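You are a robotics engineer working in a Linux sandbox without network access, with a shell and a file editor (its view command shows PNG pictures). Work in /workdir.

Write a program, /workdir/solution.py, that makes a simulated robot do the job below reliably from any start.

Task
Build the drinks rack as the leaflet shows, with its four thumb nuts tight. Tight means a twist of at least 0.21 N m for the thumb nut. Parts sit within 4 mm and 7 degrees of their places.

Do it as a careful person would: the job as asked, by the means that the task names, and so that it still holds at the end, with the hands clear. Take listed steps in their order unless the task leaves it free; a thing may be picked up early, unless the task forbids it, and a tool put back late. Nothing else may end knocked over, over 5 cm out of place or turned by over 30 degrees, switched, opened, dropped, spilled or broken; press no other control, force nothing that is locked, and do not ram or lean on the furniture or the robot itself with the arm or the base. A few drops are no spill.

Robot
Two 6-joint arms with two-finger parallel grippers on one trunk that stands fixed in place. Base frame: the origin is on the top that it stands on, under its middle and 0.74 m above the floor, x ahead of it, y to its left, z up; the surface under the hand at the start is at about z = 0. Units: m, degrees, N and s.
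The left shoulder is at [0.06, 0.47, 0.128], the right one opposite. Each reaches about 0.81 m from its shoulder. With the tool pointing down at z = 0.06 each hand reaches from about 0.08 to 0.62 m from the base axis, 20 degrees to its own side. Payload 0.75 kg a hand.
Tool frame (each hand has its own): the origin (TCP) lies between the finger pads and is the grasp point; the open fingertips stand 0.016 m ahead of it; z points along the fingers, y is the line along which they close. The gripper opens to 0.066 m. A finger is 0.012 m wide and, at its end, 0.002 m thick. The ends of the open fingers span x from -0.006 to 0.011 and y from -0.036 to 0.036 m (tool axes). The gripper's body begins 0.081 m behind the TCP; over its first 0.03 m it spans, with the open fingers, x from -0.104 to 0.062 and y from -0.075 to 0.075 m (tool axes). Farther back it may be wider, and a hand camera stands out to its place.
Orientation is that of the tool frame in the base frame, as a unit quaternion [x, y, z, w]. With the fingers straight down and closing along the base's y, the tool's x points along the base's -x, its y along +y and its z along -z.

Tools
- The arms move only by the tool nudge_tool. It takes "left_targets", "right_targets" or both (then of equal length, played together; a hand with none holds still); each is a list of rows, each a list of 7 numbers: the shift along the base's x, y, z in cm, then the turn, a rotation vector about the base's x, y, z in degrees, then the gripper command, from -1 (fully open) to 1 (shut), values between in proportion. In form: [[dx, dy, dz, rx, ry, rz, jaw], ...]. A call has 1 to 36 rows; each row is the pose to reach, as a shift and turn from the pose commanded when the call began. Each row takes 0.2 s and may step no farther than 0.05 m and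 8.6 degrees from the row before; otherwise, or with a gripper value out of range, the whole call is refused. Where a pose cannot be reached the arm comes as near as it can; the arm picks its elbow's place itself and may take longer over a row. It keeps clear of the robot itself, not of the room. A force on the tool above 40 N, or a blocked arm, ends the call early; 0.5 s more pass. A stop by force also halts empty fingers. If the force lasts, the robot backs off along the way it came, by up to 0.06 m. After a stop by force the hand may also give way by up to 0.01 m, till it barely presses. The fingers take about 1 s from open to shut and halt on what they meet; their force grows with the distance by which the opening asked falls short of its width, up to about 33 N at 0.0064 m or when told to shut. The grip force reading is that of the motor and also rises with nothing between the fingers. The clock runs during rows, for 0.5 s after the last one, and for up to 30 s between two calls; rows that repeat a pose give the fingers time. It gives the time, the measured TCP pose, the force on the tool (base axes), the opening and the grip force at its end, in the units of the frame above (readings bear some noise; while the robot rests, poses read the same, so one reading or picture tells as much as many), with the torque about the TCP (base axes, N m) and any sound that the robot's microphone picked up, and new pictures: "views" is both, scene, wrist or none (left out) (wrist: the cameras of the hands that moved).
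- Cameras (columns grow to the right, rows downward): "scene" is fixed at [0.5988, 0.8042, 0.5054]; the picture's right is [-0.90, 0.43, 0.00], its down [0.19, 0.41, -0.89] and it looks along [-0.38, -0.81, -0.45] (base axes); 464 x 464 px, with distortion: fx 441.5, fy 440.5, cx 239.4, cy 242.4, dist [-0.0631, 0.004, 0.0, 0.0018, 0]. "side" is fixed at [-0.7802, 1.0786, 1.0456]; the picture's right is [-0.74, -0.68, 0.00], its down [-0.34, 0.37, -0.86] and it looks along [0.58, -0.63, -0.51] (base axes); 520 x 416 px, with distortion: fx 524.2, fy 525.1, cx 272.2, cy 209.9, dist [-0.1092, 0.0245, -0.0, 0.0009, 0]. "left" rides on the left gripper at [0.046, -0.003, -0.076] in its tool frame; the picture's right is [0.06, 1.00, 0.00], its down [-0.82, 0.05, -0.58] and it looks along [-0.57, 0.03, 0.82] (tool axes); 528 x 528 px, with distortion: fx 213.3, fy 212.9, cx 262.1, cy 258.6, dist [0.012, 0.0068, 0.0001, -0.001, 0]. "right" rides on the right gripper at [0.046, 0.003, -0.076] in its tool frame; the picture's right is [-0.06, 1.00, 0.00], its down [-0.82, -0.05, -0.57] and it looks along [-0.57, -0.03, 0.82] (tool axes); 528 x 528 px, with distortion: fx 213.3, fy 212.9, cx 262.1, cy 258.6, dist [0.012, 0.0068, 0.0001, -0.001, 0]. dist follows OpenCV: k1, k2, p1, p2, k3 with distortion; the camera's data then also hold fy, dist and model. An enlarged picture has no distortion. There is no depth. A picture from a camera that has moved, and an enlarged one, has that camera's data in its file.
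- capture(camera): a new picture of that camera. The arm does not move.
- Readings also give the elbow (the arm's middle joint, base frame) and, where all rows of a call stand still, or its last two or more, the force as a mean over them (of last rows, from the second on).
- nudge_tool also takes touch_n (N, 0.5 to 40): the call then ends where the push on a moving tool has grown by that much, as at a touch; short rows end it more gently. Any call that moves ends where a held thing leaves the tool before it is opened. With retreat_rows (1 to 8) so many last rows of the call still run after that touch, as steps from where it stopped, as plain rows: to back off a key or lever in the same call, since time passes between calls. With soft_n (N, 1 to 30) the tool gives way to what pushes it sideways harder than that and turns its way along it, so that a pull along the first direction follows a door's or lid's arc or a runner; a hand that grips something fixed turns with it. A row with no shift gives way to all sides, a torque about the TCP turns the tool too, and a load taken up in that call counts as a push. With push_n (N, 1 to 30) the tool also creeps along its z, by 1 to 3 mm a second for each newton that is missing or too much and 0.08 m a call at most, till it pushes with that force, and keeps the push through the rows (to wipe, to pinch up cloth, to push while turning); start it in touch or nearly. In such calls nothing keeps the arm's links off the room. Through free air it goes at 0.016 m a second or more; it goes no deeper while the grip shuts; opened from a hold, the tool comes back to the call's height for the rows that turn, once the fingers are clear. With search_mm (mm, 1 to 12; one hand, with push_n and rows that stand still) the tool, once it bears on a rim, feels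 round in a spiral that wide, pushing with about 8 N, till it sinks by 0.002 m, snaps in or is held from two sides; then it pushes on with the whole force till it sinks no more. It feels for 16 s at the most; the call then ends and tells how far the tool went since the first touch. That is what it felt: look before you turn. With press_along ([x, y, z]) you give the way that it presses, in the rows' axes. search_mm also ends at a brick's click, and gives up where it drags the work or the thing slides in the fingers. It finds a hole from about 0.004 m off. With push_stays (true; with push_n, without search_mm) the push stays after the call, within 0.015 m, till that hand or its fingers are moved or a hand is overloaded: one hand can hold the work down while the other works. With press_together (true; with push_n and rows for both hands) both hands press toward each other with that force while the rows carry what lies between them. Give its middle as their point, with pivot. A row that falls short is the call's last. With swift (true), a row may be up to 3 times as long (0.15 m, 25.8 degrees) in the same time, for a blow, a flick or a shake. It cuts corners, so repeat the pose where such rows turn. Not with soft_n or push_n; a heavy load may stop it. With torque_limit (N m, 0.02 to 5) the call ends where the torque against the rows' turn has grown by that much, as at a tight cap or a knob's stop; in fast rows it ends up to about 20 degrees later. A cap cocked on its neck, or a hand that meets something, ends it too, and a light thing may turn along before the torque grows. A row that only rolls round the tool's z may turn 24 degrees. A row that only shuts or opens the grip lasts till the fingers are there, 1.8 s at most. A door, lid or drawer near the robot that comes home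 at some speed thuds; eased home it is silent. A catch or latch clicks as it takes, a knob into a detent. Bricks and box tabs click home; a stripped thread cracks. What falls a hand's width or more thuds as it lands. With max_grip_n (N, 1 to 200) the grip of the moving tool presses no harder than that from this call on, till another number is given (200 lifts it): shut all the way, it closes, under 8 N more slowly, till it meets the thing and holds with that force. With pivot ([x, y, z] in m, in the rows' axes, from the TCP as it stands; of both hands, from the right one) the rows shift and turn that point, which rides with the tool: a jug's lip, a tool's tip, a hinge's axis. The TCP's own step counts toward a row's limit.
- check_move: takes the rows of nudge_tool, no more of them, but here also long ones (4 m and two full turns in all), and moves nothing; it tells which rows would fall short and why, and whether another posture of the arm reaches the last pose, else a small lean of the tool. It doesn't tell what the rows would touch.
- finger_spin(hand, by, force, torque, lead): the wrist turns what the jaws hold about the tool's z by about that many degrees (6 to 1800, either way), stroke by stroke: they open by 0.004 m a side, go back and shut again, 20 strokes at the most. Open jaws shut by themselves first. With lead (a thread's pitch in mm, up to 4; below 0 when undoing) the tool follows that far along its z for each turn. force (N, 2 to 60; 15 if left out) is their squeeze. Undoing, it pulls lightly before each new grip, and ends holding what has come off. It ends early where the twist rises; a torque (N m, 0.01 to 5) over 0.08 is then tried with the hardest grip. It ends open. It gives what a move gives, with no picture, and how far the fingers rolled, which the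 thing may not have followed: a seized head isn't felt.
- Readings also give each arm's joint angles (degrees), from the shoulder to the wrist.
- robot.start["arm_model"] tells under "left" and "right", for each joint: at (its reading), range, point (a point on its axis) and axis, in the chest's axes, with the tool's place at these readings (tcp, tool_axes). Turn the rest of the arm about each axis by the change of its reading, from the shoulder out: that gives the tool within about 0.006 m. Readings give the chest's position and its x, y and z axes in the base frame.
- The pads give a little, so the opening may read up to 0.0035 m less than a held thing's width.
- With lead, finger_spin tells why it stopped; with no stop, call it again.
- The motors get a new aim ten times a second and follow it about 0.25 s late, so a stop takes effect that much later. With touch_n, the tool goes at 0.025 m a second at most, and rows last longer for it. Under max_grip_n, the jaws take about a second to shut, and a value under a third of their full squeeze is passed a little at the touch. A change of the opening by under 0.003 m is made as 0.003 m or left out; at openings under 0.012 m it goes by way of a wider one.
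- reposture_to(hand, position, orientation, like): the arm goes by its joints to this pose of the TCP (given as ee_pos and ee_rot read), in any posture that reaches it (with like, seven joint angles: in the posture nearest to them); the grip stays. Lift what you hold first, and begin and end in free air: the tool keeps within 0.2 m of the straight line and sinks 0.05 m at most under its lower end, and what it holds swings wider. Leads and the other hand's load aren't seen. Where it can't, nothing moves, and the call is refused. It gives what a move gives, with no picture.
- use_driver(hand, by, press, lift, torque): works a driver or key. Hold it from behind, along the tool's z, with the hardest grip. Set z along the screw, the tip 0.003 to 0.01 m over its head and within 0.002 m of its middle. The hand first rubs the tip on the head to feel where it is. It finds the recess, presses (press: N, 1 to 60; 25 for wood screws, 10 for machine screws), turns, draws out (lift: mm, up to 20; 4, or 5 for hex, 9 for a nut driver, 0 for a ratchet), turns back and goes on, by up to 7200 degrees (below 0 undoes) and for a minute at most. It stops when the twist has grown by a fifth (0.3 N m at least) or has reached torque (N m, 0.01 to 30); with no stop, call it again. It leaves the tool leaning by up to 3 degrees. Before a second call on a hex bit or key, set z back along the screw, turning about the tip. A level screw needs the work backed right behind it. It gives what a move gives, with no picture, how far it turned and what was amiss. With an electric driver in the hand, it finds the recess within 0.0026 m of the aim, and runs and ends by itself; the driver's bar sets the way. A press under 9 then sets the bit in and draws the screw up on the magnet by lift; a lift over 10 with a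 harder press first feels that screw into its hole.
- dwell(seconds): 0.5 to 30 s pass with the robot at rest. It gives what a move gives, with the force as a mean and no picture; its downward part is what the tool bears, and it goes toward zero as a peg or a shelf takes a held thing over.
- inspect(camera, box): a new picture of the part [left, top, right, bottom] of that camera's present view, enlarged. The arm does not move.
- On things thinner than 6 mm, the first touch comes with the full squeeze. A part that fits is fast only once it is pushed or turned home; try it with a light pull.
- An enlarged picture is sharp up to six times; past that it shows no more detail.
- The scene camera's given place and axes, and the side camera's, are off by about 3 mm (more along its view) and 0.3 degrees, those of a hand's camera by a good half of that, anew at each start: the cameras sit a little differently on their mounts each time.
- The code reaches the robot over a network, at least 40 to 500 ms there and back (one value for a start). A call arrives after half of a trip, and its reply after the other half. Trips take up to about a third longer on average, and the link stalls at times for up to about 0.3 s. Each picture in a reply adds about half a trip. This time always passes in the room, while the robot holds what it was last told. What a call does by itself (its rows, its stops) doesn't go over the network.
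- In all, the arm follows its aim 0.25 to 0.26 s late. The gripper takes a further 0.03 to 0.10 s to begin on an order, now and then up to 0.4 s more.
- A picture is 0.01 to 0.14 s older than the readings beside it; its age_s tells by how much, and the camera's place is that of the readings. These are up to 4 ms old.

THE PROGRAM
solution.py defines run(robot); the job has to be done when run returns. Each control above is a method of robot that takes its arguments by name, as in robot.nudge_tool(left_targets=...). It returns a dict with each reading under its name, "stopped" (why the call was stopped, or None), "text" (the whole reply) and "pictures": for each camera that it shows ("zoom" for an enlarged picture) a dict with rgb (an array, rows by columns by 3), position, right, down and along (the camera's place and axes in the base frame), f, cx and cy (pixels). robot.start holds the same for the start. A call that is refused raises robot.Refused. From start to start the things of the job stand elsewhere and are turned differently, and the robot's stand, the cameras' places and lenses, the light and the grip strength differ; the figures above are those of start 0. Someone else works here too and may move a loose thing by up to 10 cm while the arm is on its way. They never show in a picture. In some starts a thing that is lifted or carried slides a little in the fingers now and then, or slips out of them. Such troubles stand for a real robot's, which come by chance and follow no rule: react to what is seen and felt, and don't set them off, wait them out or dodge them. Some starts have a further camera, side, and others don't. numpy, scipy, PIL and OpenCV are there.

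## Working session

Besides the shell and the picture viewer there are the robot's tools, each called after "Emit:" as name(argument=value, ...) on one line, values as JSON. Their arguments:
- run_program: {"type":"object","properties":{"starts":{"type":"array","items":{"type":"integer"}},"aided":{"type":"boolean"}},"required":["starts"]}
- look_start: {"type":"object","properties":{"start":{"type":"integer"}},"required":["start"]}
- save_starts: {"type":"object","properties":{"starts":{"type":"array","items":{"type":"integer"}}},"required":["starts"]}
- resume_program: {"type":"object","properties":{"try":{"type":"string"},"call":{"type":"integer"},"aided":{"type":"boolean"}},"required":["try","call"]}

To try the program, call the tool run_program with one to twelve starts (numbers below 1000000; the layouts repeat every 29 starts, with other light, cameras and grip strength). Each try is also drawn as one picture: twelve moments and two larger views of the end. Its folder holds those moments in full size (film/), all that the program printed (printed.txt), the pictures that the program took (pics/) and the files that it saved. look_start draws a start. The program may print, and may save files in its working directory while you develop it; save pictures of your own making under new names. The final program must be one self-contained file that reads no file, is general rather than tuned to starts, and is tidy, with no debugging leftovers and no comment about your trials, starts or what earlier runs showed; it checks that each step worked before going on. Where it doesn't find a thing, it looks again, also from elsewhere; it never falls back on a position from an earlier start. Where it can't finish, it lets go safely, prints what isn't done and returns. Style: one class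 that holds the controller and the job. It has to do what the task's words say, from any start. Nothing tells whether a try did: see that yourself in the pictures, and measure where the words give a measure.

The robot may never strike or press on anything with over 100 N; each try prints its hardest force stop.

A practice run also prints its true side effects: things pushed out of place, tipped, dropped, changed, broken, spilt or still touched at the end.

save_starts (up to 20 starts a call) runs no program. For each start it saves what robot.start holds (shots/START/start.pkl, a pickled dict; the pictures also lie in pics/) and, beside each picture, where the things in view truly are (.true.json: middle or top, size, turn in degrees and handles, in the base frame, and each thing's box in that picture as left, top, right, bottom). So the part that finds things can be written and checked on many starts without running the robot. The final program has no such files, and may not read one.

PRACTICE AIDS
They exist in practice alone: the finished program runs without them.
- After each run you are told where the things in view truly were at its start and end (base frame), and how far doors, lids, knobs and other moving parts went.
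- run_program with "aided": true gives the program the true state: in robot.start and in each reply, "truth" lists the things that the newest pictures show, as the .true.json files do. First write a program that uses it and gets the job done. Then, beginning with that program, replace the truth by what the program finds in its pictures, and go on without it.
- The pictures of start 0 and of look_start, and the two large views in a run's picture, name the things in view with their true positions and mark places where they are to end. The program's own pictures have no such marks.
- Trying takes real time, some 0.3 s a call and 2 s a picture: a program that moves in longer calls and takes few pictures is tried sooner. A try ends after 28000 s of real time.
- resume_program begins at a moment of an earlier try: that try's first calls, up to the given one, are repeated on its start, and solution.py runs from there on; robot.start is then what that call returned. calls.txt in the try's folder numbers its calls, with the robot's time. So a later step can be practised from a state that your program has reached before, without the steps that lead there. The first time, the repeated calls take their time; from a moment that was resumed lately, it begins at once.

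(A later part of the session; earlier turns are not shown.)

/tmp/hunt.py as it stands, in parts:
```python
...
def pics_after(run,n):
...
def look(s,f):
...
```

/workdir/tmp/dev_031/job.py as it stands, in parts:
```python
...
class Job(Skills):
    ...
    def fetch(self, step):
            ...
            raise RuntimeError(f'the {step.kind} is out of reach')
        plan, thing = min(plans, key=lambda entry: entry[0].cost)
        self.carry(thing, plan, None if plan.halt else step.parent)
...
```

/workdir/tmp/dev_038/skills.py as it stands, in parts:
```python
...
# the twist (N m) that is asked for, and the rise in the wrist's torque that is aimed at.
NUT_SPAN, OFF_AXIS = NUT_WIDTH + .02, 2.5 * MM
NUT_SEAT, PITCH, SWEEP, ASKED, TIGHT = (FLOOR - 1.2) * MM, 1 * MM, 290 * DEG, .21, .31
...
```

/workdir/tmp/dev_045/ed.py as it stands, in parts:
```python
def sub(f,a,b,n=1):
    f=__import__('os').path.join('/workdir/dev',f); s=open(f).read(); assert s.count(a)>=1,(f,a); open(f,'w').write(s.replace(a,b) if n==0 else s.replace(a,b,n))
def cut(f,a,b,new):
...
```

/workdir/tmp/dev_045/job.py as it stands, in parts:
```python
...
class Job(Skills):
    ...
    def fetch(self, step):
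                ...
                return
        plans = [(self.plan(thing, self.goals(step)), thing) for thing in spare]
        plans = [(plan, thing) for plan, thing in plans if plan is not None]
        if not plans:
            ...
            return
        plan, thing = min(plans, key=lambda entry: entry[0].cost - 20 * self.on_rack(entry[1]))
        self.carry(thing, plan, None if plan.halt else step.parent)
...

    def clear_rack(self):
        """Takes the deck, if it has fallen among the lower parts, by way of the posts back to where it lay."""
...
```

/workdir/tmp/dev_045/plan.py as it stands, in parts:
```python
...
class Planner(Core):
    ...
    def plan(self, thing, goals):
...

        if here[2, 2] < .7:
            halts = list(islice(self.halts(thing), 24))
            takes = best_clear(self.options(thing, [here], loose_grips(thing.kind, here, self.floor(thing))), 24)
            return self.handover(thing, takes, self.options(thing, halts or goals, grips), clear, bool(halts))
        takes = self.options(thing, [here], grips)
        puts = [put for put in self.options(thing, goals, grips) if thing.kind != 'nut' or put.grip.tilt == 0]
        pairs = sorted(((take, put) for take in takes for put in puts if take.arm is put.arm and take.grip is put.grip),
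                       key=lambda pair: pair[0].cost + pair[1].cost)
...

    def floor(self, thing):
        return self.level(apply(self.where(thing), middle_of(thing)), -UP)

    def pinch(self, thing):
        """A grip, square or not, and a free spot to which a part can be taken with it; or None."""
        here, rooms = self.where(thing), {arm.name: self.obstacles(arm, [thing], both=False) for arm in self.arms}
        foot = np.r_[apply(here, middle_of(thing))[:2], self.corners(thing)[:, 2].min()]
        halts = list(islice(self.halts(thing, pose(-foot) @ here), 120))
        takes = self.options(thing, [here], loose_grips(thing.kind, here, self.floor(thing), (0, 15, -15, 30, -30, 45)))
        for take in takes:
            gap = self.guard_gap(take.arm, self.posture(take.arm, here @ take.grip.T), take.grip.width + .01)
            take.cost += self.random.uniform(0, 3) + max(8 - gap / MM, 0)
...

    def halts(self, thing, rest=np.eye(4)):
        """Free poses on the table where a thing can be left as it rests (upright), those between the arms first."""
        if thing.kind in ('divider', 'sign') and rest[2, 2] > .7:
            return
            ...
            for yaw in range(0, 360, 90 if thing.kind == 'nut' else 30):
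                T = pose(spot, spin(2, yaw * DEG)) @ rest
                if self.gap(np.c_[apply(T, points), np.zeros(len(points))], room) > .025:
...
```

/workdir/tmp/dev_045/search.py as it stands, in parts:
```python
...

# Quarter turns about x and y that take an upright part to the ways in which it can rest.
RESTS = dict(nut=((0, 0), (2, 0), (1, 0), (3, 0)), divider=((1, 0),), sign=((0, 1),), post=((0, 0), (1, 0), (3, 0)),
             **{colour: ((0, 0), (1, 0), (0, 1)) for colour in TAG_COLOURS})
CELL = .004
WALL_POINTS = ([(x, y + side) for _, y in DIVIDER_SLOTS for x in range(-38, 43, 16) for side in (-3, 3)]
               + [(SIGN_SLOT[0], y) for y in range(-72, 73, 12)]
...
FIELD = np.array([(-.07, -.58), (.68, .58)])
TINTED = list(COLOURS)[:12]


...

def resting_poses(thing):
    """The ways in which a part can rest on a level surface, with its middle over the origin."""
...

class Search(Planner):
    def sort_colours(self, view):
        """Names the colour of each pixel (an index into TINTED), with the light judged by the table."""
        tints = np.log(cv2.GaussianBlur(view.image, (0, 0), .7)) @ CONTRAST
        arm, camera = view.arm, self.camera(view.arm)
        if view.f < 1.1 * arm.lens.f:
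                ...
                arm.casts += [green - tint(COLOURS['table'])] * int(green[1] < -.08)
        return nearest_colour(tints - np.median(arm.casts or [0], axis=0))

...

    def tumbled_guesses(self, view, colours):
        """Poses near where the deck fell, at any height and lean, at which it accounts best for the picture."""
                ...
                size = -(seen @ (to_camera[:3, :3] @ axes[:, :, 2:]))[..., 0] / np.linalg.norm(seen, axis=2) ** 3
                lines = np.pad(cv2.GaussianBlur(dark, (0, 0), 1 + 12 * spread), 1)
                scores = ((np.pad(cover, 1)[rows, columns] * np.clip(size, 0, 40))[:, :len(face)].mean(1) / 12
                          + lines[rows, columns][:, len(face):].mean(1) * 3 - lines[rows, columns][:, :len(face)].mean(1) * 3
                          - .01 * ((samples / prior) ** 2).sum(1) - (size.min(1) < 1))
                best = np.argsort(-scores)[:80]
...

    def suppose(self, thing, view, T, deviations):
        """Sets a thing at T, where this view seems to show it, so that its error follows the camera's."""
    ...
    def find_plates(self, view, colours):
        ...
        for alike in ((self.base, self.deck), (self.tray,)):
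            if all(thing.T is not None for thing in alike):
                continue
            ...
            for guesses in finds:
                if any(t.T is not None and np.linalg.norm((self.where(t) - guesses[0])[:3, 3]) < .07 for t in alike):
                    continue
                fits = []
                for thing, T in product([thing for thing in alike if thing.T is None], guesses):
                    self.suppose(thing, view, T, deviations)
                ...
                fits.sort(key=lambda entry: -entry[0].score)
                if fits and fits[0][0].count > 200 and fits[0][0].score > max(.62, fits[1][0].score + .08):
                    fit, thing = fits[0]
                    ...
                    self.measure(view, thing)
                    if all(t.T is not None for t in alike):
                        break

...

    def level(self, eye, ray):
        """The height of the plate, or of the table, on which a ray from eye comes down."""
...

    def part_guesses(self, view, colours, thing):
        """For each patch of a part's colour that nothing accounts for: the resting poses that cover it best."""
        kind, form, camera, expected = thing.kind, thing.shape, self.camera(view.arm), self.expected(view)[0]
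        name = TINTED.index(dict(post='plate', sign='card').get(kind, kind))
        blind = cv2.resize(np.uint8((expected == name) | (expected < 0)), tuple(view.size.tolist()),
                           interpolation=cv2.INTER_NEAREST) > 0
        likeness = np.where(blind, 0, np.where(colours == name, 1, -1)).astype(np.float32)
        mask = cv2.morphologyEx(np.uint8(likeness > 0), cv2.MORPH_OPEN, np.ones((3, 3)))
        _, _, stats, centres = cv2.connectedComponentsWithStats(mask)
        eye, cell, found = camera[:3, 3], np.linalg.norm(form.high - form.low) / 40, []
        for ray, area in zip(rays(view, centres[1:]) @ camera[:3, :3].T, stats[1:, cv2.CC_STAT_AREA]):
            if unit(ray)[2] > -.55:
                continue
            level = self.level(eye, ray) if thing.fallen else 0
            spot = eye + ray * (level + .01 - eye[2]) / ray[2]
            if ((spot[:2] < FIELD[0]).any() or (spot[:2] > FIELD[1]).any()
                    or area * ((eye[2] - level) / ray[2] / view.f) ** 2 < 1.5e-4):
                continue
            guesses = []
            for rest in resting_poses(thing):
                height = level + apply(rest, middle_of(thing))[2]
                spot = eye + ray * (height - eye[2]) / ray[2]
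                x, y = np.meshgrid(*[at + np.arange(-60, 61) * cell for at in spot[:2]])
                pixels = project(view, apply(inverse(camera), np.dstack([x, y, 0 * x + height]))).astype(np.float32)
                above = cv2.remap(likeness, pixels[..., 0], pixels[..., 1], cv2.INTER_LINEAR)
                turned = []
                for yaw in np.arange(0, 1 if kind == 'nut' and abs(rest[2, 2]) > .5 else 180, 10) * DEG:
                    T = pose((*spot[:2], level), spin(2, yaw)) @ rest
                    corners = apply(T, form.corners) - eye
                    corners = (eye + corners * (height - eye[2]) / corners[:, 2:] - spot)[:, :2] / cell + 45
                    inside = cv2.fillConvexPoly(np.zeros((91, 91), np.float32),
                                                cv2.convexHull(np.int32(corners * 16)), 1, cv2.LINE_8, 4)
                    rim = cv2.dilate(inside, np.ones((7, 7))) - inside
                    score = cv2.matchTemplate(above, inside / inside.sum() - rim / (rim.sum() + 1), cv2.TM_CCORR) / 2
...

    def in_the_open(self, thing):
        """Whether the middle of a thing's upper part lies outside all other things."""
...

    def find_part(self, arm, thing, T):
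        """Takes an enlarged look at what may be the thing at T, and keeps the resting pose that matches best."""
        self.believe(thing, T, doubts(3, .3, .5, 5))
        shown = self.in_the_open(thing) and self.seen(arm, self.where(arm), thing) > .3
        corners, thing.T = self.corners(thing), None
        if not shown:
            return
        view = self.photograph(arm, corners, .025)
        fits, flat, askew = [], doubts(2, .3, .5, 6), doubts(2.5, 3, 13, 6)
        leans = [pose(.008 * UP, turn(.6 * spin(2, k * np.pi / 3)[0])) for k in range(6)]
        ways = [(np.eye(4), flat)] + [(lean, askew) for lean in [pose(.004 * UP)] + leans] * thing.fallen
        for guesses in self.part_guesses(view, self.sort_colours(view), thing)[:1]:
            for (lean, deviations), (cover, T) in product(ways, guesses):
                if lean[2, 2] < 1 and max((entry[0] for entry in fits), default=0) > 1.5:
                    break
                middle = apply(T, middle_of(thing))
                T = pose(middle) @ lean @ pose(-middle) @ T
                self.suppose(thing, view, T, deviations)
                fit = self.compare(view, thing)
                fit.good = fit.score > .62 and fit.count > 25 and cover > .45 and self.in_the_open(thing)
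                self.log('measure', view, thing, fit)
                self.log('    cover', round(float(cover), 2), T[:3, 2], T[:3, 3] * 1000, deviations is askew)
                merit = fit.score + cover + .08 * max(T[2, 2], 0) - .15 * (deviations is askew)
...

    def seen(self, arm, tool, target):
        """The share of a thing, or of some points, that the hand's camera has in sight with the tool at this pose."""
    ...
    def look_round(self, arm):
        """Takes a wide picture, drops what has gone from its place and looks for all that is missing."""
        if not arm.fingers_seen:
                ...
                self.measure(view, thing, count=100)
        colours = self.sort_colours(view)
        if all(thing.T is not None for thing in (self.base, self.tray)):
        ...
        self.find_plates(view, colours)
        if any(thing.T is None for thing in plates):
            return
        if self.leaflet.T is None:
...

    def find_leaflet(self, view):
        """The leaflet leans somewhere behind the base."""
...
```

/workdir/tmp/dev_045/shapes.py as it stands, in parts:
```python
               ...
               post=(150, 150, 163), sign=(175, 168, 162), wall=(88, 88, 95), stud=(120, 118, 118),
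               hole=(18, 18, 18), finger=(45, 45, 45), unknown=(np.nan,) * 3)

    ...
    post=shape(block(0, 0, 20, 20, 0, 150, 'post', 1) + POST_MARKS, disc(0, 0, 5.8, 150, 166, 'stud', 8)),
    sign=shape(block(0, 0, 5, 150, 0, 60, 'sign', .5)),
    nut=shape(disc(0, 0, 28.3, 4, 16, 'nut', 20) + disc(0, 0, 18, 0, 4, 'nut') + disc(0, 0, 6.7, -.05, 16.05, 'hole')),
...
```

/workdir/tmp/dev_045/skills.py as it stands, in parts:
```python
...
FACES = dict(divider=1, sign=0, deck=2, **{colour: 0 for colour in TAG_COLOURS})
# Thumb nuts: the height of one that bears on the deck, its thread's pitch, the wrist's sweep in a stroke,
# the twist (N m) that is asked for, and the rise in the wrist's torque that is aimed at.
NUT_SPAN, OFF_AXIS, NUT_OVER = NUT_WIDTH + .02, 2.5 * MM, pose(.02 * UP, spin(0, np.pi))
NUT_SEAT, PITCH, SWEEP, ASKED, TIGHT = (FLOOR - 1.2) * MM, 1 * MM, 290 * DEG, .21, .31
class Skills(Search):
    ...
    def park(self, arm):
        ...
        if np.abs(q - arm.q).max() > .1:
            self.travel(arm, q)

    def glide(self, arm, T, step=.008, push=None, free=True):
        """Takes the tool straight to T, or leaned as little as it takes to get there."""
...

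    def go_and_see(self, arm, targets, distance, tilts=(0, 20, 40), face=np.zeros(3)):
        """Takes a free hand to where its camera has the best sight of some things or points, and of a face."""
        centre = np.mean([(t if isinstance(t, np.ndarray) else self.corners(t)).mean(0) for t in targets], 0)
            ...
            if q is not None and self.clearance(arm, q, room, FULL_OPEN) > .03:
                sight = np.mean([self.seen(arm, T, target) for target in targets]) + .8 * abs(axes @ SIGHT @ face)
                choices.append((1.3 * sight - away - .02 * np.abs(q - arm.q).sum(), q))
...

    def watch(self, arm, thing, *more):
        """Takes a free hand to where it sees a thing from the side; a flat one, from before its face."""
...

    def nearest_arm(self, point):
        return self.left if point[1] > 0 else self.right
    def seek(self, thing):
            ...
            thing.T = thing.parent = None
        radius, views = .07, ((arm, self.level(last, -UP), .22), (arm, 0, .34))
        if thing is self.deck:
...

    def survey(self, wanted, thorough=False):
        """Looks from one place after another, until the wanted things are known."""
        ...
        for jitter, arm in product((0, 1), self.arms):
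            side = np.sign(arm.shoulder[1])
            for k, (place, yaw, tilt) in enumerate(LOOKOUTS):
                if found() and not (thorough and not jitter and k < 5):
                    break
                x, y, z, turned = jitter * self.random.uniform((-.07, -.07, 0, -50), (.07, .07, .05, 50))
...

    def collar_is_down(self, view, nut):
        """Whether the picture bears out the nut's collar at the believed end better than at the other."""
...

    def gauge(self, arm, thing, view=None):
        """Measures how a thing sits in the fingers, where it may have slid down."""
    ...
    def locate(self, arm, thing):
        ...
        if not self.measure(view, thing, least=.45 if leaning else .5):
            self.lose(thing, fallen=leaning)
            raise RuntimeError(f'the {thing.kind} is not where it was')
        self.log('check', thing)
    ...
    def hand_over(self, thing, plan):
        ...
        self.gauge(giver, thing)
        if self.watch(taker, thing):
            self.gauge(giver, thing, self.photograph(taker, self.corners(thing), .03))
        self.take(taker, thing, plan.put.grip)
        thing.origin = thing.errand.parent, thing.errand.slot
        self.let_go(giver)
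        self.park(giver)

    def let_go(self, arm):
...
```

```bash
cd /workdir; cat > /tmp/e3.py <<'EOF'
import sys; sys.path.insert(0,'/workdir/dev')
from ed import *
sub('shapes.py',"""               hole=(18, 18, 18), finger=(45, 45, 45), unknown=(np.nan,) * 3)""","""               hole=(18, 18, 18), finger=(45, 45, 45), stripe=(57, 62, 115), unknown=(np.nan,) * 3)""")
sub('shapes.py',"sign=shape(block(0, 0, 5, 150, 0, 60, 'sign', .5)),","sign=shape(block(0, 0, 5, 150, 0, 60, 'sign', .5) + block(-2.5, 0, .1, 149, 54, 59.5, 'stripe')),")
f='search.py'
cut(f,"# Quarter turns","FIELD =","CELL = .004\n")
cut(f,"def resting_poses","class Search",'''@cache
def skin(kind):
    """Points spread over a shape (from its middle), with their normals, weights and colours: a light and a dark."""
    form, rows = SHAPES[kind], []
    size, middle = form.high - form.low, (form.low + form.high) / 2
    for normal in np.r_[np.eye(3), -np.eye(3)]:
        count = int(1500 * size.min() / (size @ np.abs(normal)))
        ways = (np.outer(np.arange(count), (.8192, .671, .5497)) % 1 - .5) * size - 3 * normal
        depth, colour, _ = cast([(form, pose(-middle - 3 * normal))], ways, normal)
        rows += [np.r_[3 * normal + way * far, normal, rgb] for way, far, rgb in zip(ways, depth, colour) if far < 9]
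    rows = np.float32(rows)
    groups = [rows[mask] for mask in (rows[:, 6:].max(1) >= DARK, rows[:, 6:].max(1) < DARK) if mask.sum() > 20]
    counts = [min(len(group), 140) for group in groups]
    weights = np.repeat([np.sqrt(len(group) / len(rows)) / n for group, n in zip(groups, counts)], counts)
    rows = np.concatenate([group[np.arange(n) * len(group) // n] for group, n in zip(groups, counts)])
    return Record(points=rows[:, :3], normals=rows[:, 3:6], weights=np.float32(weights),
                  group=np.repeat(np.arange(len(groups)), counts), colours=[np.median(g[:, 6:], 0) for g in groups])


def with_spots(tints, width):
    """Adds to a picture's tints how much darker each pixel is than what lies within width of it."""
    light = np.float32(np.nan_to_num(tints[..., 0], nan=4.5))
    return np.dstack([tints, (cv2.morphologyEx(light, cv2.MORPH_BLACKHAT, np.ones((width, width))) / .3 - .5).clip(0, 1)])


def misfit(looks, expected):
    """How unlike two looks are, from 0 to 1; a shadow makes no difference."""
    off = looks - expected
    off[..., 0] -= np.clip(off[..., 0], -1, .4)
    return 1 - np.exp(-off ** 2 @ (10, 30, 30, 2.5))


def support(clue, kind, places, axes, slack):
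    """How well a part at each of many poses, give or take slack, accounts for what is odd in a picture."""
    form, to_camera = skin(kind), inverse(clue.camera)
    middles, R = np.float32(apply(to_camera, places)), np.float32(to_camera[:3, :3] @ axes).transpose(0, 2, 1)
    points, usual = form.points @ R + middles[:, None], np.median(middles[:, 2].clip(.1))
    z, radius = points[..., 2].clip(.03), slack * clue.f / usual
    columns, rows = (np.clip(points[..., k] / z * clue.f + clue.centre[k] + 1.5, 0, len(clue.depth) + 1).astype(int)
                     for k in (0, 1))
    maps = cv2.GaussianBlur(cv2.dilate(clue.maps, np.ones((2 * int(radius) + 1,) * 2)), (0, 0), .3 + radius / 2)
    gains = np.pad(np.atleast_3d(maps), ((1, 1), (1, 1), (0, 0)))[rows, columns, form.group]
    area = np.maximum(-np.einsum('npi,npi->np', form.normals @ R, points), 0) / z * np.minimum(usual / z, 1.2) ** 2
    return (gains * area * (np.pad(clue.depth, 1)[rows, columns] > z - .006)) @ form.weights


''')
sub(f,"TINTED = list(COLOURS)[:12]\n","TINTED, DARK = list(COLOURS)[:12], 100\n")
cut(f,"    def sort_colours","        arm, camera = view.arm",'''    def tints(self, view):
        """The picture's brightness and hues, with the light judged by the table."""
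        tints = np.log(cv2.GaussianBlur(view.image, (0, 0), .6)) @ CONTRAST
''')
sub(f,"        return nearest_colour(tints - np.median(arm.casts or [0], axis=0))","        return tints - np.median(arm.casts or [0], axis=0)")
cut(f,"    def tumbled_guesses","    def suppose",'''    def clues(self, view, thing):
        """For every second pixel: how much better each of a part's colours explains it than all that is known."""
        ways, camera = rays(view, np.dstack(np.meshgrid(*[np.arange(0, n, 2) for n in view.size]))), self.camera(view.arm)
        depth, colour, who = cast(self.scene(view.arm), ways.reshape(-1, 3), view.up)
        colour[np.isin(who, [k for k, t in enumerate(self.things) if t is self.leaflet])] = np.nan
        depth = depth.reshape(ways.shape[:2]).clip(0, 9)
        width = 2 * int((.04 if thing.kind == 'nut' else .011) * view.f / 4 / np.median(depth[:100])) + 3
        looks, known = with_spots(self.tints(view)[::2, ::2], width), with_spots(tint(colour).reshape(ways.shape), width)
        odd = np.min([misfit(looks, np.roll(known, shift, (0, 1))) for shift in product((-1, 0, 1), repeat=2)], 0)
        maps = [np.nan_to_num(odd) - misfit(looks, np.r_[tint(c), c.max() < DARK]) for c in skin(thing.kind).colours]
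        return Record(maps=np.float32(np.dstack(maps)), depth=depth, camera=camera, f=float(view.f) / 2,
                      centre=(view.centre / 2).tolist(), spots=apply(camera, ways * depth[..., None]))

    def tumbled_guess(self, thing, clues):
        """The pose, at any lean, at which a fallen part accounts best for the clues, and how well it does."""
        half, points = (thing.shape.high - thing.shape.low) / 2, skin(thing.kind).points
        size, count = np.linalg.norm(half), 12000
        seeds = np.concatenate([np.dstack([c.spots, unit(c.camera[:3, 3] - c.spots), cv2.blur(c.maps.max(2), (3, 3))])
                                .reshape(-1, 7) for c in clues])
        chances = seeds[:, 6].clip(0) ** 3 * ((seeds[:, :2] > FIELD[0]) & (seeds[:, :2] < FIELD[1])).all(1) + 1e-12
        seeds = self.random.choice(seeds, count, p=chances / chances.sum())
        axes = (Rotation.from_rotvec(np.outer(self.random.uniform(0, 2 * np.pi, count), UP))
                * Rotation.from_rotvec(self.random.normal(size=(count, 3)) * .25)
                * Rotation.create_group('O')[self.random.integers(24, size=count)]).as_matrix()
        places = (seeds[:, :3] + seeds[:, 3:6] * self.random.uniform(0, .01 + .4 * size, (count, 1))
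                  - np.einsum('nij,nj->ni', axes, self.random.choice(points, count)))
        floors, brood = seeds[:, 2] + size / 2, 1
        for spread in .87 ** np.arange(22):
            heights = np.abs(axes[:, 2]) @ half
            places[:, 2] = np.maximum(places[:, 2], heights)
            scores = np.mean([support(clue, thing.kind, places, axes, .05 * size * spread ** 1.5) for clue in clues], 0)
            scores -= np.maximum(places[:, 2] - heights - floors, 0) * .05 / size
            best = scores.reshape(-1, brood).argmax(1) + np.arange(0, len(scores), brood)
            best = best[np.argsort(-scores[best])[:int(300 * spread ** 1.5)]]
            guess = pose(places[best[0]], axes[best[0]]) @ pose(-middle_of(thing)), scores[best[0]]
            brood = 2400 // len(best)
            best = np.repeat(best, brood)
            steps = self.random.normal(size=(len(best), 6)) * spread * self.random.random((len(best), 6)) ** 2
            steps[::brood] = 0
            places = places[best] + np.einsum('nij,nj->ni', axes[best], steps[:, :3] * (.3 * size + .5 * half))
            turns = steps[:, 3:] * .4 / np.sqrt(1 - (half / size) ** 2).clip(.3)
            axes, floors = axes[best] @ Rotation.from_rotvec(turns).as_matrix(), floors[best]
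        self.log('  tumbled', thing.kind, len(clues), round(float(guess[1]), 3), apply(guess[0], middle_of(thing)) * 1000, guess[0][:3, 2])
        return guess

''')
cut(f,"            if all(thing.T is not None for thing in alike):","                if any(t.T is not None and np",'''            missing, deviations = [t for t in alike if t.T is None and not t.fallen], doubts(6, .1, .03, 2.5)
            for guesses in self.plate_guesses(view, colours, alike[0].kind) if missing else ():
''')
sub(f,"product([thing for thing in alike if thing.T is None], guesses)","product([thing for thing in missing if thing.T is None], guesses)")
sub(f,"""                if fits and fits[0][0].count""","""                if fits[0][0].count""")
sub(f,"if all(t.T is not None for t in alike):\n                        break","if all(t.T is not None for t in missing):\n                        break")
cut(f,"    def level(self","    def in_the_open",'''    def part_guesses(self, view, colours, thing):
        """For each patch of a small part's colour that nothing accounts for: the upright poses that cover it best."""
        form, camera, expected = thing.shape, self.camera(view.arm), self.expected(view)[0]
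        name, height = TINTED.index(thing.kind), middle_of(thing)[2]
        blind = cv2.resize(np.uint8((expected == name) | (expected < 0)), tuple(view.size.tolist()),
                           interpolation=cv2.INTER_NEAREST) > 0
        likeness = np.where(blind, 0, np.where(colours == name, 1, -1)).astype(np.float32)
        mask = cv2.morphologyEx(np.uint8(likeness > 0), cv2.MORPH_OPEN, np.ones((3, 3)))
        _, _, stats, centres = cv2.connectedComponentsWithStats(mask)
        eye, cell, found = camera[:3, 3], np.linalg.norm(form.high - form.low) / 40, []
        for ray, area in zip(rays(view, centres[1:]) @ camera[:3, :3].T, stats[1:, cv2.CC_STAT_AREA]):
            spot = eye + ray * (height - eye[2]) / ray[2]
            if (unit(ray)[2] > -.55 or (spot[:2] < FIELD[0]).any() or (spot[:2] > FIELD[1]).any()
                    or area * (eye[2] / ray[2] / view.f) ** 2 < 1.5e-4):
                continue
            x, y = np.meshgrid(*[at + np.arange(-60, 61) * cell for at in spot[:2]])
            pixels = project(view, apply(inverse(camera), np.dstack([x, y, 0 * x + height]))).astype(np.float32)
            above, guesses = cv2.remap(likeness, pixels[..., 0], pixels[..., 1], cv2.INTER_LINEAR), []
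            for yaw in np.arange(0, 1 if thing.kind == 'nut' else 180, 10) * DEG:
                T = pose((*spot[:2], 0), spin(2, yaw))
                corners = apply(T, form.corners) - eye
                corners = (eye + corners * (height - eye[2]) / corners[:, 2:] - spot)[:, :2] / cell + 45
                inside = cv2.fillConvexPoly(np.zeros((91, 91), np.float32),
                                            cv2.convexHull(np.int32(corners * 16)), 1, cv2.LINE_8, 4)
                rim = cv2.dilate(inside, np.ones((7, 7))) - inside
                score = cv2.matchTemplate(above, inside / inside.sum() - rim / (rim.sum() + 1), cv2.TM_CCORR) / 2
                row, column = np.unravel_index(score.argmax(), score.shape)
                guesses.append((score.max(), pose(((column - 15) * cell, (row - 15) * cell, 0)) @ T))
            guesses.sort(key=lambda guess: -guess[0])
            found += [guesses[:2]] * int(guesses[0][0] > .35)
        return sorted(found, key=lambda guesses: -guesses[0][0])

''')
cut(f,"    def find_part","    def seen(",'''    def find_part(self, arm, thing, T):
        """Takes an enlarged look at what may be the thing at T, and keeps the pose that matches best."""
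        self.believe(thing, T, doubts(3, .3, .5, 5))
        shown = self.in_the_open(thing) and self.seen(arm, self.where(arm), thing) > .3
        corners, thing.T = self.corners(thing), None
        if not shown:
            return
        view, fits, deviations = self.photograph(arm, corners, .025), [], doubts(2, .3, .5, 6)
        for cover, T in next(iter(self.part_guesses(view, nearest_colour(self.tints(view)), thing)), ()):
            self.suppose(thing, view, T, deviations)
            fit = self.compare(view, thing)
            fit.good = fit.score > .62 and fit.count > 25 and cover > .45 and self.in_the_open(thing)
            self.log('measure', view, thing, fit)
            fits += [(fit.score + cover, T)] * int(fit.good)
        thing.T = None
        if fits:
            self.suppose(thing, view, max(fits, key=lambda entry: entry[0])[1], deviations)
            self.measure(view, thing)
            self.log('FOUND', thing.kind, thing.T[:3, 3] * 1000)
            self.log('check', thing)

''')
sub(f,'''        """Takes a wide picture, drops what has gone from its place and looks for all that is missing."""''','''        """Gives a wide picture, after dropping what has gone from its place and finding what stands elsewhere."""''')
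sub(f,"colours = self.sort_colours(view)","colours = nearest_colour(self.tints(view))")
cut(f,"        if any(thing.T is None for thing in plates):\n            return","    def find_leaflet",'''        if all(thing.T is not None for thing in plates):
            if self.leaflet.T is None:
                self.find_leaflet(view)
            for kind in SMALL:
                missing = [thing for thing in self.everything if thing.T is None and thing.kind == kind and not thing.fallen]
                for guesses in self.part_guesses(view, colours, missing[-1])[:5] if missing else ():
                    if missing:
                        self.find_part(arm, missing[-1], guesses[0][1])
                        missing = [thing for thing in missing if thing.T is None]
        return view

''')
# floor
cut('plan.py',"    def floor(self","    def pinch",'''    def floor(self, point):
        """The height of the plate, or of the table, that lies under a point."""
        for plate in (self.deck, self.base, self.tray):
            if plate.T is not None:
                T, (low, high) = self.where(plate), plate.shape.boxes[0]
                spot = apply(inverse(T), point)
                if (low < spot)[:2].all() and (spot < high)[:2].all() and spot[2] > high[2]:
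                    return T[2, 3] + high[2]
        return 0

''')
cut('plan.py',"        if here[2, 2] < .7:\n            halts","        takes = self.options(thing, [here], grips)",'''        if here[2, 2] < .7:
            loose = loose_grips(thing.kind, here, self.floor(apply(here, middle_of(thing))))
            takes, halts = best_clear(self.options(thing, [here], loose), 24), list(islice(self.halts(thing), 24))
            ends = [(halts, True), (goals, False)][::1 if thing.kind in SMALL else -1]
            return next(filter(None, (self.handover(thing, takes, self.options(thing, places, grips), clear, halt)
                                      for places, halt in ends)), None)
''')
cut('plan.py',"        foot = np.r_[apply(here","        for take in takes:\n            gap",'''        middle, top = apply(here, middle_of(thing)), here[:3, np.abs(here[2, :3]).argmax()]
        rest = pose(axes=turn(np.cross(top, UP) / top[2] * .9) @ here[:3, :3]) @ pose(-middle_of(thing))
        halts = list(islice(self.halts(thing, raised(rest, -apply(rest, thing.shape.corners)[:, 2].min())), 120))
        takes = self.options(thing, [here], loose_grips(thing.kind, here, self.floor(middle), (0, 15, -15, 30, -30, 45)))
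''')
sub('plan.py',"""        middle, top = apply(here, middle_of(thing)), here[:3, np.abs(here[2, :3]).argmax()]
        rest = pose(axes=turn(np.cross(top, UP) / top[2] * .9) @ here[:3, :3]) @ pose(-middle_of(thing))
""","""        middle, top = apply(here, middle_of(thing)), max(np.r_[here[:3, :3].T, -here[:3, :3].T], key=lambda axis: axis[2])
        rest = pose(axes=Rotation.align_vectors(UP, top)[0].as_matrix() @ here[:3, :3]) @ pose(-middle_of(thing))
""")
sub('plan.py',"if thing.kind in ('divider', 'sign') and rest[2, 2] > .7:","if thing.kind in ('divider', 'sign') and rest is None:")
sub('plan.py',"def halts(self, thing, rest=np.eye(4)):","def halts(self, thing, rest=None):")
sub('plan.py',"T = pose(spot, spin(2, yaw * DEG)) @ rest","T = pose(spot, spin(2, yaw * DEG)) @ (np.eye(4) if rest is None else rest)")

f='skills.py'
sub(f,"NUT_SPAN, OFF_AXIS, NUT_OVER = NUT_WIDTH + .02, 2.5 * MM, pose(.02 * UP, spin(0, np.pi))","NUT_SPAN, OFF_AXIS = NUT_WIDTH + .02, 2.5 * MM")
sub(f,"# Thumb nuts: the height","""# Poses that look much the same as the true one: half turns (axis, height of their centre in mm) and shifts.
ALIKE = {kind: [twist(np.r_[0, 0, 0, np.pi * np.eye(3)[axis]], height * MM * UP) for axis, height in turns]
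         for kind, turns in dict(nut=[(0, 10)], post=[(0, 70), (0, 80), (0, 90)], deck=[(2, 0)], divider=[(0, 25)],
                                 sign=[(0, 30), (1, 30), (2, 0)], **{c: [(0, 15)] for c in TAG_COLOURS}).items()}
ALIKE['post'] += [pose(.02 * UP), pose(-.02 * UP)]
# Thumb nuts: the height""")
sub(f,"""    def go_and_see(self, arm, targets, distance, tilts=(0, 20, 40), face=np.zeros(3)):
        \"\"\"Takes a free hand to where its camera has the best sight of some things or points, and of a face.\"\"\"""","""    def go_and_see(self, arm, targets, distance, tilts=(0, 20, 40), liking=lambda sight: 0):
        \"\"\"Takes a free hand to where its camera sees some things or points best, from a direction that is liked.\"\"\"""")
sub(f," + .8 * abs(axes @ SIGHT @ face)"," + liking(axes @ SIGHT)")
cut(f,"    def watch(self","    def nearest_arm",'''    def watch(self, arm, thing, *more, earlier=()):
        """Takes a free hand to where it sees a thing from the side: before its face, or else unlike earlier cameras."""
        corners = self.corners(thing)
        face = self.where(thing)[:3, FACES[thing.kind]] if thing.kind in FACES else np.zeros(3)
        used = [unit(corners.mean(0) - camera[:3, 3]) for camera in earlier]

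        def liking(sight):
            facing = sight @ face if thing.kind == 'sign' else abs(sight @ face)
            return (.2 if used else .8) * facing - 3 * sum(max(sight @ way - .75, 0) for way in used)

        return self.go_and_see(arm, [thing, *more], .12 + .45 * np.ptp(corners, axis=0).max(), (12, 25, 38, 50), liking)

''')
cut(f,"        radius, views = .07","    def survey",'''        radius, views = .09, ((arm, self.floor(last), .25), (arm, 0, .34))
        if thing is self.deck:
            radius, views = .17, ((arm, 0, .4), (self.other(arm), 0, .4))
        for eye, level, distance in views:
            ring = np.array([(*last[:2], level) + spin(2, a) @ (radius, 0, .01) for a in np.arange(8) * np.pi / 4])
            if thing.T is None:
                self.park(self.other(eye))
                if self.go_and_see(eye, [ring], distance, liking=lambda sight: -.3 * sight[2]):
                    self.scan(eye)

    def scan(self, arm):
        """Looks round from where the hand is, and follows up any sign of a fallen part."""
        view = self.look_round(arm)
        fallen = {thing.kind: thing for thing in self.everything if thing.T is None and thing.fallen}
        for thing, clue in [(thing, self.clues(view, thing)) for thing in fallen.values()]:
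            self.hunt(thing, [clue])

    def hunt(self, thing, clues):
        """Adds pictures from other sides until they agree on a fallen part's pose and its edges show there."""
        eye = None
        try:
            while len(clues) < 5:
                T, score = self.tumbled_guess(thing, clues)
                if score < .025:
                    return
                self.believe(thing, T, doubts(3, 3, 5, 5))
                if eye is not None and self.in_the_open(thing):
                    view = self.photograph(eye, self.corners(thing), .025)
                    if self.measure(view, thing, [T @ S for S in ALIKE[thing.kind]], least=.65, count=40):
                        self.log('FOUND', thing.kind, apply(thing.T, middle_of(thing)) * 1000, thing.T[:3, 2])
                        self.log('check', thing)
                        clues = None
                        return
                nearest = self.nearest_arm(T[:3, 3])
                eye = self.other(nearest) if len(clues) == 3 and abs(T[1, 3]) < .2 else nearest
                self.park(self.other(eye))
                if not self.watch(eye, thing, earlier=[clue.camera for clue in clues]):
                    return
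                view, thing.T = self.photograph(eye, self.corners(thing), .07), None
                for plate in (self.base, self.tray):
                    self.measure(view, plate, count=100)
                clues.append(self.clues(view, thing))
        finally:
            if clues is not None:
                thing.T = None

''')
sub(f,"""                    self.travel(arm, q)
                    self.look_round(arm)
""","""                    self.travel(arm, q)
                    self.scan(arm)
""")
sub(f,"""            side = np.sign(arm.shoulder[1])
            for k, (place""","""            side = np.sign(arm.shoulder[1])
            for thing in wanted:
                thing.fallen |= bool(jitter) and thing.T is None and thing.last is not None
            for k, (place""")
cut(f,"    def collar_is_down","    def gauge",'''    def orient(self, view, thing):
        """Chooses among the poses that look alike. True if the believed one was wrong."""
        believed = thing.T
        if thing.kind in TAG_COLOURS:
            merits = [self.letter_is_upright(view, thing), .5]
        elif thing.kind == 'divider':
            merits = [self.where(thing)[2, 2], 0]
        else:
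            merits = []
            for thing.T in [believed] + [believed @ S for S in ALIKE[thing.kind]]:
                fit = self.compare(view, thing)
                merits.append(fit.count * (fit.score - .5) + 3 * (thing.T is believed))
        self.log('  merits', np.array(merits, float))
        thing.T = believed
        if np.argmax(merits):
            self.believe(thing, believed @ ALIKE[thing.kind][np.argmax(merits) - 1], doubts(1.5, 1.5, 2, 2), thing.parent)
            self.measure(view, thing, least=.45)
        return np.argmax(merits) > 0

    def examine(self, thing):
        """Takes another look at a fallen part, and tells which way round it lies."""
        if thing.parent is None:
            eye = self.nearest_arm(self.where(thing)[:3, 3])
            self.park(self.other(eye))
            self.watch(eye, thing)
            self.loosen(thing, doubts(1.5, 1.5, 2, 2))
            view = self.photograph(eye, self.corners(thing))
            if not self.measure(view, thing, least=.5):
                self.lose(thing)
                raise RuntimeError(f'the {thing.kind} is not where it seemed to be')
            self.orient(view, thing)
            self.log('EXAMINED', thing.kind, apply(thing.T, middle_of(thing)) * 1000, thing.T[:3, 2])
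            self.log('check', thing)
        thing.fallen = False

''')
sub(f,"""            self.lose(thing, fallen=leaning)
""","""            self.lose(thing, fallen=self.where(thing)[2, 2] < .99 or self.where(thing)[2, 3] > .006)
""")
sub(f,"""        if self.watch(taker, thing):
            self.gauge(giver, thing, self.photograph(taker, self.corners(thing), .03))
""","""        if self.watch(taker, thing):
            view = self.photograph(taker, self.corners(thing), .03)
            self.gauge(giver, thing, view)
            believed = thing.T
            if thing.kind in ('sign', 'post', 'nut') and self.orient(view, thing):
                thing.origin = thing.origin[0], thing.origin[1] @ inverse(believed) @ thing.T
                raise RuntimeError(f'the {thing.kind} is the other way round')
""")
f='job.py'
sub(f,"""        plans = [(self.plan(thing, self.goals(step)), thing) for thing in spare]
""","""        spare = [thing for thing in spare if self.out_of_order(thing)] or spare
        plans = [(self.plan(thing, self.goals(step)), thing) for thing in spare]
""")
sub(f,"entry[0].cost - 20 * self.on_rack(entry[1]))","entry[0].cost)")
sub(f,"    def clear_rack",'''    def out_of_order(self, thing):
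        """Whether a spare part lies where or as it shouldn't, so that it is to be taken first."""
        return self.on_rack(thing) or thing.parent is None and (thing.kind not in SMALL or thing.T[2, 2] < .9)

    def clear_rack''')
EOF
python3 /tmp/e3.py; cd dev; grep -n "sort_colours\|self.level\|NUT_OVER\|RESTS\|WALL_POINTS\|face=" *.py | grep -v "^\(cal\|rs\|vis\|eyes\|geo\)"; python3 -c "import job"; python3 -m pyflakes --version
```

```text
python3.13: No module named pyflakes
```

```bash
cd /workdir; cat > /tmp/e4.py <<'EOF'
import sys; sys.path.insert(0,'/workdir/dev')
from ed import *
f='skills.py'
cut(f,"            self.hunt(thing, [clue])","    def survey",'''            if not self.hunt(thing, [clue]):
                thing.T = None

    def hunt(self, thing, clues):
        """Adds pictures from other sides until they agree on a fallen part's pose and its edges show there."""
        eye = None
        while True:
            T, score = self.tumbled_guess(thing, clues)
            self.believe(thing, T, doubts(3, 3, 5, 5))
            if eye is not None and self.in_the_open(thing):
                view = self.photograph(eye, self.corners(thing), .025)
                if self.measure(view, thing, [T @ S for S in ALIKE[thing.kind]], least=.65, count=40):
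                    self.log('FOUND', thing.kind, apply(thing.T, middle_of(thing)) * 1000, thing.T[:3, 2])
                    self.log('check', thing)
                    return True
            if score < .025 or len(clues) > 3:
                return False
            eye = self.nearest_arm(T[:3, 3] * (-1 if len(clues) == 3 and abs(T[1, 3]) < .2 else 1))
            self.park(self.other(eye))
            if not self.watch(eye, thing, earlier=[clue.camera for clue in clues]):
                return False
            view, thing.T = self.photograph(eye, self.corners(thing), .07), None
            for plate in (self.base, self.tray):
                self.measure(view, plate, count=100)
            clues.append(self.clues(view, thing))

''')
EOF
python3 /tmp/e4.py; cat > /tmp/t5.py <<'EOF'
import sys; sys.path.insert(0,'/tmp')
from replay import *
import hunt as H, time
for spec in sys.argv[1:]:
    run,n,kind=spec.split(':'); s=load(run,int(n)); th=[t for t in s.everything if t.T is None and t.kind==kind][0]
    cl=[]
    for c,f in H.pics_after(run,int(n)):
        if json.load(open(f))['f']>230: continue
        if c>int(n)+40: break
        v=H.look(s,f); say=s.say; s.say=lambda *a:None
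        for p in (s.base,s.tray): s.measure(v,p,count=100)
        s.say=say
        t=time.time(); cl.append(s.clues(v,th)); t1=time.time(); s.tumbled_guess(th,cl); print('   ',c,round(t1-t,1),round(time.time()-t1,1))
        if len(cl)==2: break
EOF
cd dev; python3 /tmp/t5.py 045_start10:372:post 045_start3:102:blue; ls ../runs/04[0-3]*/state* ../runs/039*/state*; grep -h "DROPPING deck\|DROPPING nut" ../runs/0{39,40,41,42,43}*/out.txt
```

```text
../runs/039_start16/state133.pkl
../runs/039_start16/state40.pkl
../runs/039_start16/state61.pkl
../runs/039_start16/state67.pkl
../runs/039_start16/state86.pkl
../runs/039_start16/state_green_132.png
../runs/039_start16/state_green_93.png
../runs/039_start16/state_nut_66.png
../runs/039_start5/state47.pkl
../runs/039_start6/state45.pkl
../runs/040_start16/state401.pkl
../runs/040_start16/state456.pkl
../runs/041_start16/state404.pkl
../runs/041_start16/state447.pkl
../runs/041_start16/state467.pkl
../runs/041_start16/state506.pkl
../runs/041_start16/state525.pkl
../runs/041_start16/state568.pkl
../runs/041_start16/state587.pkl
../runs/041_start16/state629.pkl
../runs/041_start16/state652.pkl
../runs/041_start16/state698.pkl
../runs/041_start16/state721.pkl
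../runs/041_start16/state763.pkl
../runs/042_start16/state402.pkl
../runs/042_start16/state427.pkl
../runs/042_start16/state643.pkl
../runs/043_start16/state1348.pkl
../runs/043_start16/state402.pkl
../runs/043_start16/state423.pkl
../runs/043_start16/state828.pkl
../runs/043_start16/state846.pkl
 653.5 #36 DROPPING deck (0, 0.05, 0.044)
 650.0 #32 DROPPING deck (0, 0.05, 0.044)
1264.7 #458 DROPPING nut (0.004, 0.0, 0.035)Traceback (most recent call last):
  File "/tmp/t5.py", line 2, in <module>
    from replay import *
ModuleNotFoundError: No module named 'replay'
```

```bash
cd /workdir/dev; export PYTHONPATH=/workdir/dev; python3 /tmp/t5.py 045_start10:372:post 045_start3:102:blue  041_start16:404:deck 041_start16:467:deck 041_start16:525:deck 041_start16:587:deck 2>&1 | tail -30; grep "TRUTH deck\|tumbled" ../runs/041_start16/out.txt | head -12
```

```text
Traceback (most recent call last):
  File "/tmp/t5.py", line 2, in <module>
    from replay import *
  File "/workdir/dev/replay.py", line 3, in <module>
    from devlog import *
  File "/workdir/dev/devlog.py", line 2, in <module>
    from job import *
  File "/workdir/dev/job.py", line 1, in <module>
    from skills import *
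  File "/workdir/dev/skills.py", line 1, in <module>
    from search import *
  File "/workdir/dev/search.py", line 1, in <module>
    from plan import *
  File "/workdir/dev/plan.py", line 1, in <module>
    from core import *
  File "/workdir/dev/core.py", line 1, in <module>
    from sight import *
  File "/workdir/dev/sight.py", line 1, in <module>
    from shapes import *
  File "/workdir/dev/shapes.py", line 1, in <module>
    from geom import *
  File "/workdir/dev/geom.py", line 7, in <module>
    import cv2
ModuleNotFoundError: No module named 'cv2'
 581.7 #3   TRUTH deck est-true [-2.2  -0.85  0.1 ] yaw -0.2 tilt 0.0 0
 584.1 #5   TRUTH deck est-true [-2.17 -0.6   0.14] yaw -0.2 tilt 0.1 0
 592.9 #13   TRUTH deck est-true [-2.26 -0.6   0.42] yaw -0.3 tilt 1.5 2
 609.8 #22   tumbled 1.7026870816647 [368.27 228.91 103.33] [-0.04  0.49  0.87]
 629.3 #26   TRUTH deck est-true [-1.99 -2.    1.49] yaw 0.1 tilt 29.1 29
 631.6 #28   TRUTH deck est-true [-2.44 -2.03  1.85] yaw 0.1 tilt 29.1 29
 640.3 #36   TRUTH deck est-true [-1.98 -1.65  2.04] yaw -0.4 tilt 27.2 27
 657.5 #40   TRUTH deck est-true [-3.83 -0.91  0.31] yaw -0.4 tilt 1.9 2
 661.2 #43   TRUTH deck est-true [-4.21 -0.92  0.12] yaw -0.2 tilt 0.5 0
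 677.6 #58   TRUTH deck est-true [-4.91 -0.51  0.18] yaw 0.1 tilt 0.1 0
 684.5 #63   TRUTH deck est-true [-4.6  -0.19 -0.17] yaw -0.0 tilt 0.2 0
 699.5 #67   TRUTH deck est-true [-4.63 -0.33 -0.06] yaw -0.1 tilt 0.0 0
```

```bash
cd /workdir/dev; sed -i "1s|.*|import sys; sys.path[:0]=['/tmp','/workdir/dev']|" /tmp/t5.py; sed -i 's/^    for a in s.arms: vars(a).setdefault(.casts.,\[\])/&/' devlog.py; python3 /tmp/t5.py 045_start10:372:post 045_start3:102:blue  041_start16:404:deck 041_start16:467:deck 041_start16:525:deck 041_start16:587:deck 2>&1 | tail -30; grep "tumbled" ../runs/041_start16/out.txt | head -12
```

```text
  tumbled post 1 0.135 [ 410.75 -105.96   31.14] [-0.8  -0.59  0.08]
    374 0.6 1.0
  tumbled post 2 0.121 [ 410.46 -106.23   29.62] [-0.79 -0.61  0.04]
    376 0.7 2.2
  tumbled blue 1 0.14 [282.43 -82.5   33.11] [ 0.31 -0.94 -0.14]
    104 0.5 0.4
  tumbled deck 1 0.319 [386.02 173.23 124.32] [-0.25 -0.26 -0.93]
    406 0.5 1.0
  tumbled deck 2 0.206 [383.85 231.52  99.43] [ 0.03 -0.52 -0.85]
    410 0.4 1.6
  tumbled deck 1 0.216 [324.98 -68.29 178.95] [ 0.09 -0.07 -0.99]
    471 0.5 1.1
  tumbled deck 2 0.21 [335.23 -73.01 164.92] [ 0.35 -0.18 -0.92]
    480 0.5 2.1
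  tumbled deck 1 0.178 [357.03 -52.2  128.1 ] [ 0.35  0.24 -0.9 ]
    533 0.5 1.1
  tumbled deck 2 0.205 [371.06 -54.64 101.03] [-0.03 -0.43  0.9 ]
    536 0.5 1.9
  tumbled deck 1 0.473 [308.12 256.85  23.51] [-0.01  0.01  1.  ]
    589 0.4 0.9
  tumbled deck 2 0.386 [306.44 255.59  28.37] [-0.02  0.08  1.  ]
    592 0.4 1.7
 609.8 #22   tumbled 1.7026870816647 [368.27 228.91 103.33] [-0.04  0.49  0.87]
 829.0 #149   tumbled 1.4127548341479843 [367.12 -62.69 115.34] [ 0.07 -0.5   0.86]
 915.5 #205   tumbled 1.2843429382059213 [303.89 255.98  37.35] [-0.05  0.08  1.  ]
1022.8 #270   tumbled 1.2246162308235193 [359.5  272.79  28.  ] [-0.02  0.01  1.  ]
1136.8 #340   tumbled 1.4231602425328211 [349.47 -58.55 112.13] [ 0.02 -0.48  0.88]
```

```bash
cd /workdir/dev; python3 - <<'EOF'
from ed import *
sub('search.py',"""        places = (seeds[:, :3] + seeds[:, 3:6]""","""        if thing is self.deck:
            axes = axes[np.resize(np.flatnonzero(axes[:, 2, 2] > .7), count)]
        places = (seeds[:, :3] + seeds[:, 3:6]""")
EOF
python3 /tmp/t5.py 041_start16:404:deck 041_start16:467:deck 041_start16:525:deck 041_start16:587:deck 041_start16:652:deck 041_start16:721:deck 2>&1 | grep tumbled; grep -B1 -A1 "DROP\|SAVED" ../runs/041_start16/out.txt | grep -v "pic" | head -20;  grep "tumbled" ../runs/041_start16/out.txt
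```

```text
  tumbled deck 1 0.261 [361.13 250.96 109.2 ] [-0.36  0.42  0.83]
  tumbled deck 2 0.199 [360.55 226.84  92.07] [-0.07  0.45  0.89]
  tumbled deck 1 0.211 [333.93 -65.29 178.02] [-0.24  0.15  0.96]
  tumbled deck 2 0.181 [346.62 -69.54 172.11] [-0.28  0.13  0.95]
  tumbled deck 1 0.169 [367.63 -65.17 114.82] [ 0.26 -0.44  0.86]
  tumbled deck 2 0.2 [371.89 -55.55 101.83] [-0.03 -0.44  0.9 ]
  tumbled deck 1 0.479 [306.91 255.49  26.57] [-0.02  0.05  1.  ]
  tumbled deck 2 0.389 [306.67 255.74  28.06] [-0.02  0.07  1.  ]
  tumbled deck 1 0.33 [359.03 271.93  17.05] [0.02 0.   1.  ]
  tumbled deck 2 0.305 [359.08 273.9   19.67] [0.03 0.01 1.  ]
  tumbled deck 1 0.131 [367.22 -55.51 100.22] [ 0.1  -0.38  0.92]
  tumbled deck 2 0.157 [358.26 -52.98 104.31] [ 0.15 -0.43  0.89]
 592.9 #13   in hand [-0.65  0.03 -0.48  0.37 -0.26 -0.12]
 598.7 #14 DROPPING 0.22 0
 600.5 #15 TROUBLE the deck slipped out of the fingers
 606.1 #20 SAVED 404
--
 684.5 #63 RESULT True
 684.5 #63 SAVED 447
--
 710.2 #76   in hand [-0.39  0.18 -0.46  0.41  0.12  0.06]
 712.2 #77 DROPPING 0.004 0.005
 714.0 #78 TROUBLE the deck slipped out of the fingers
 719.5 #83 SAVED 467
--
 770.4 #122 RESULT True
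 770.4 #122 SAVED 506
--
 789.5 #134   in hand [-0.59  0.16  0.3   0.39 -0.19  0.01]
 792.4 #135 DROPPING 0.035 0
 794.3 #136 TROUBLE the deck slipped out of the fingers
 799.8 #141 SAVED 525
 609.8 #22   tumbled 1.7026870816647 [368.27 228.91 103.33] [-0.04  0.49  0.87]
 829.0 #149   tumbled 1.4127548341479843 [367.12 -62.69 115.34] [ 0.07 -0.5   0.86]
 915.5 #205   tumbled 1.2843429382059213 [303.89 255.98  37.35] [-0.05  0.08  1.  ]
1022.8 #270   tumbled 1.2246162308235193 [359.5  272.79  28.  ] [-0.02  0.01  1.  ]
1136.8 #340   tumbled 1.4231602425328211 [349.47 -58.55 112.13] [ 0.02 -0.48  0.88]
```

```bash
cd /workdir/dev; python3 - <<'EOF'
from ed import *
old=open('/workdir/tmp/dev_045/search.py').read()
i=old.index("    def tumbled_guesses"); j=old.index("    def suppose")
g=old[i:j].replace('def tumbled_guesses','def deck_guesses').replace("""                          + lines[rows, columns][:, len(face):].mean(1) * 3 - lines[rows, columns][:, :len(face)].mean(1) * 3
""","""                          + 3 * (lines[:, len(face):].mean(1) - lines[:, :len(face)].mean(1))
""").replace("lines = np.pad(cv2.GaussianBlur(dark, (0, 0), 1 + 12 * spread), 1)","lines = np.pad(cv2.GaussianBlur(dark, (0, 0), 1 + 12 * spread), 1)[rows, columns]")
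sub('search.py',"    def clues(self",g+"    def clues(self")
i=old.index("WALL_POINTS = "); j=old.index("FIELD = ")
sub('search.py',"FIELD = ",old[i:j]+"FIELD = ")
cut('search.py',"            missing, deviations = [t for t in alike","                if any(t.T is not None and np",'''            missing = [thing for thing in alike if thing.T is None]
            deviations, finds = doubts(6, .1, .03, 2.5), self.plate_guesses(view, colours, alike[0].kind)
            if alike[-1].fallen:
                deviations, finds = doubts(6, 8, 4, 2.5), self.deck_guesses(view, colours)
            for guesses in finds if missing else ():
''')
sub('skills.py',"        radius, views = .09,","        radius, views = .09,")
sub('skills.py',"liking=lambda sight: -.3 * sight[2]","liking=lambda sight: -sight[2] * (.8 if thing is self.deck else .3)")
EOF
cd ..; cat /tmp/chaos.py > /tmp/tail.py; cat >> /tmp/tail.py <<'EOF'
def run(robot): chaos(robot,[0,2,3,4,5,7],9)
EOF
python3 dev/build.py debug /tmp/tail.py; python3 -c "import ast;ast.parse(open('solution.py').read())"; sed -n '/def find_plates/,/def expected/p' dev/search.py
```

```text
    def find_plates(self, view, colours):
        """Finds those of the base, the deck and the tray that are still unknown."""
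        for alike in ((self.base, self.deck), (self.tray,)):
            missing = [thing for thing in alike if thing.T is None]
            deviations, finds = doubts(6, .1, .03, 2.5), self.plate_guesses(view, colours, alike[0].kind)
            if alike[-1].fallen:
                deviations, finds = doubts(6, 8, 4, 2.5), self.deck_guesses(view, colours)
            for guesses in finds if missing else ():
                if any(t.T is not None and np.linalg.norm((self.where(t) - guesses[0])[:3, 3]) < .07 for t in alike):
                    continue
                fits = []
                for thing, T in product([thing for thing in missing if thing.T is None], guesses):
                    self.suppose(thing, view, T, deviations)
                    fits.append((self.compare(view, thing), thing))
                    fits[-1][0].good = True
                    self.log('measure', view, thing, fits[-1][0])
                    thing.T = None
                fits.sort(key=lambda entry: -entry[0].score)
                if fits[0][0].count > 200 and fits[0][0].score > max(.62, fits[1][0].score + .08):
                    fit, thing = fits[0]
                    self.suppose(thing, view, fit.T, deviations)
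                    self.measure(view, thing)
                    if all(t.T is not None for t in missing):
                        break

    def expected(self, view):
```

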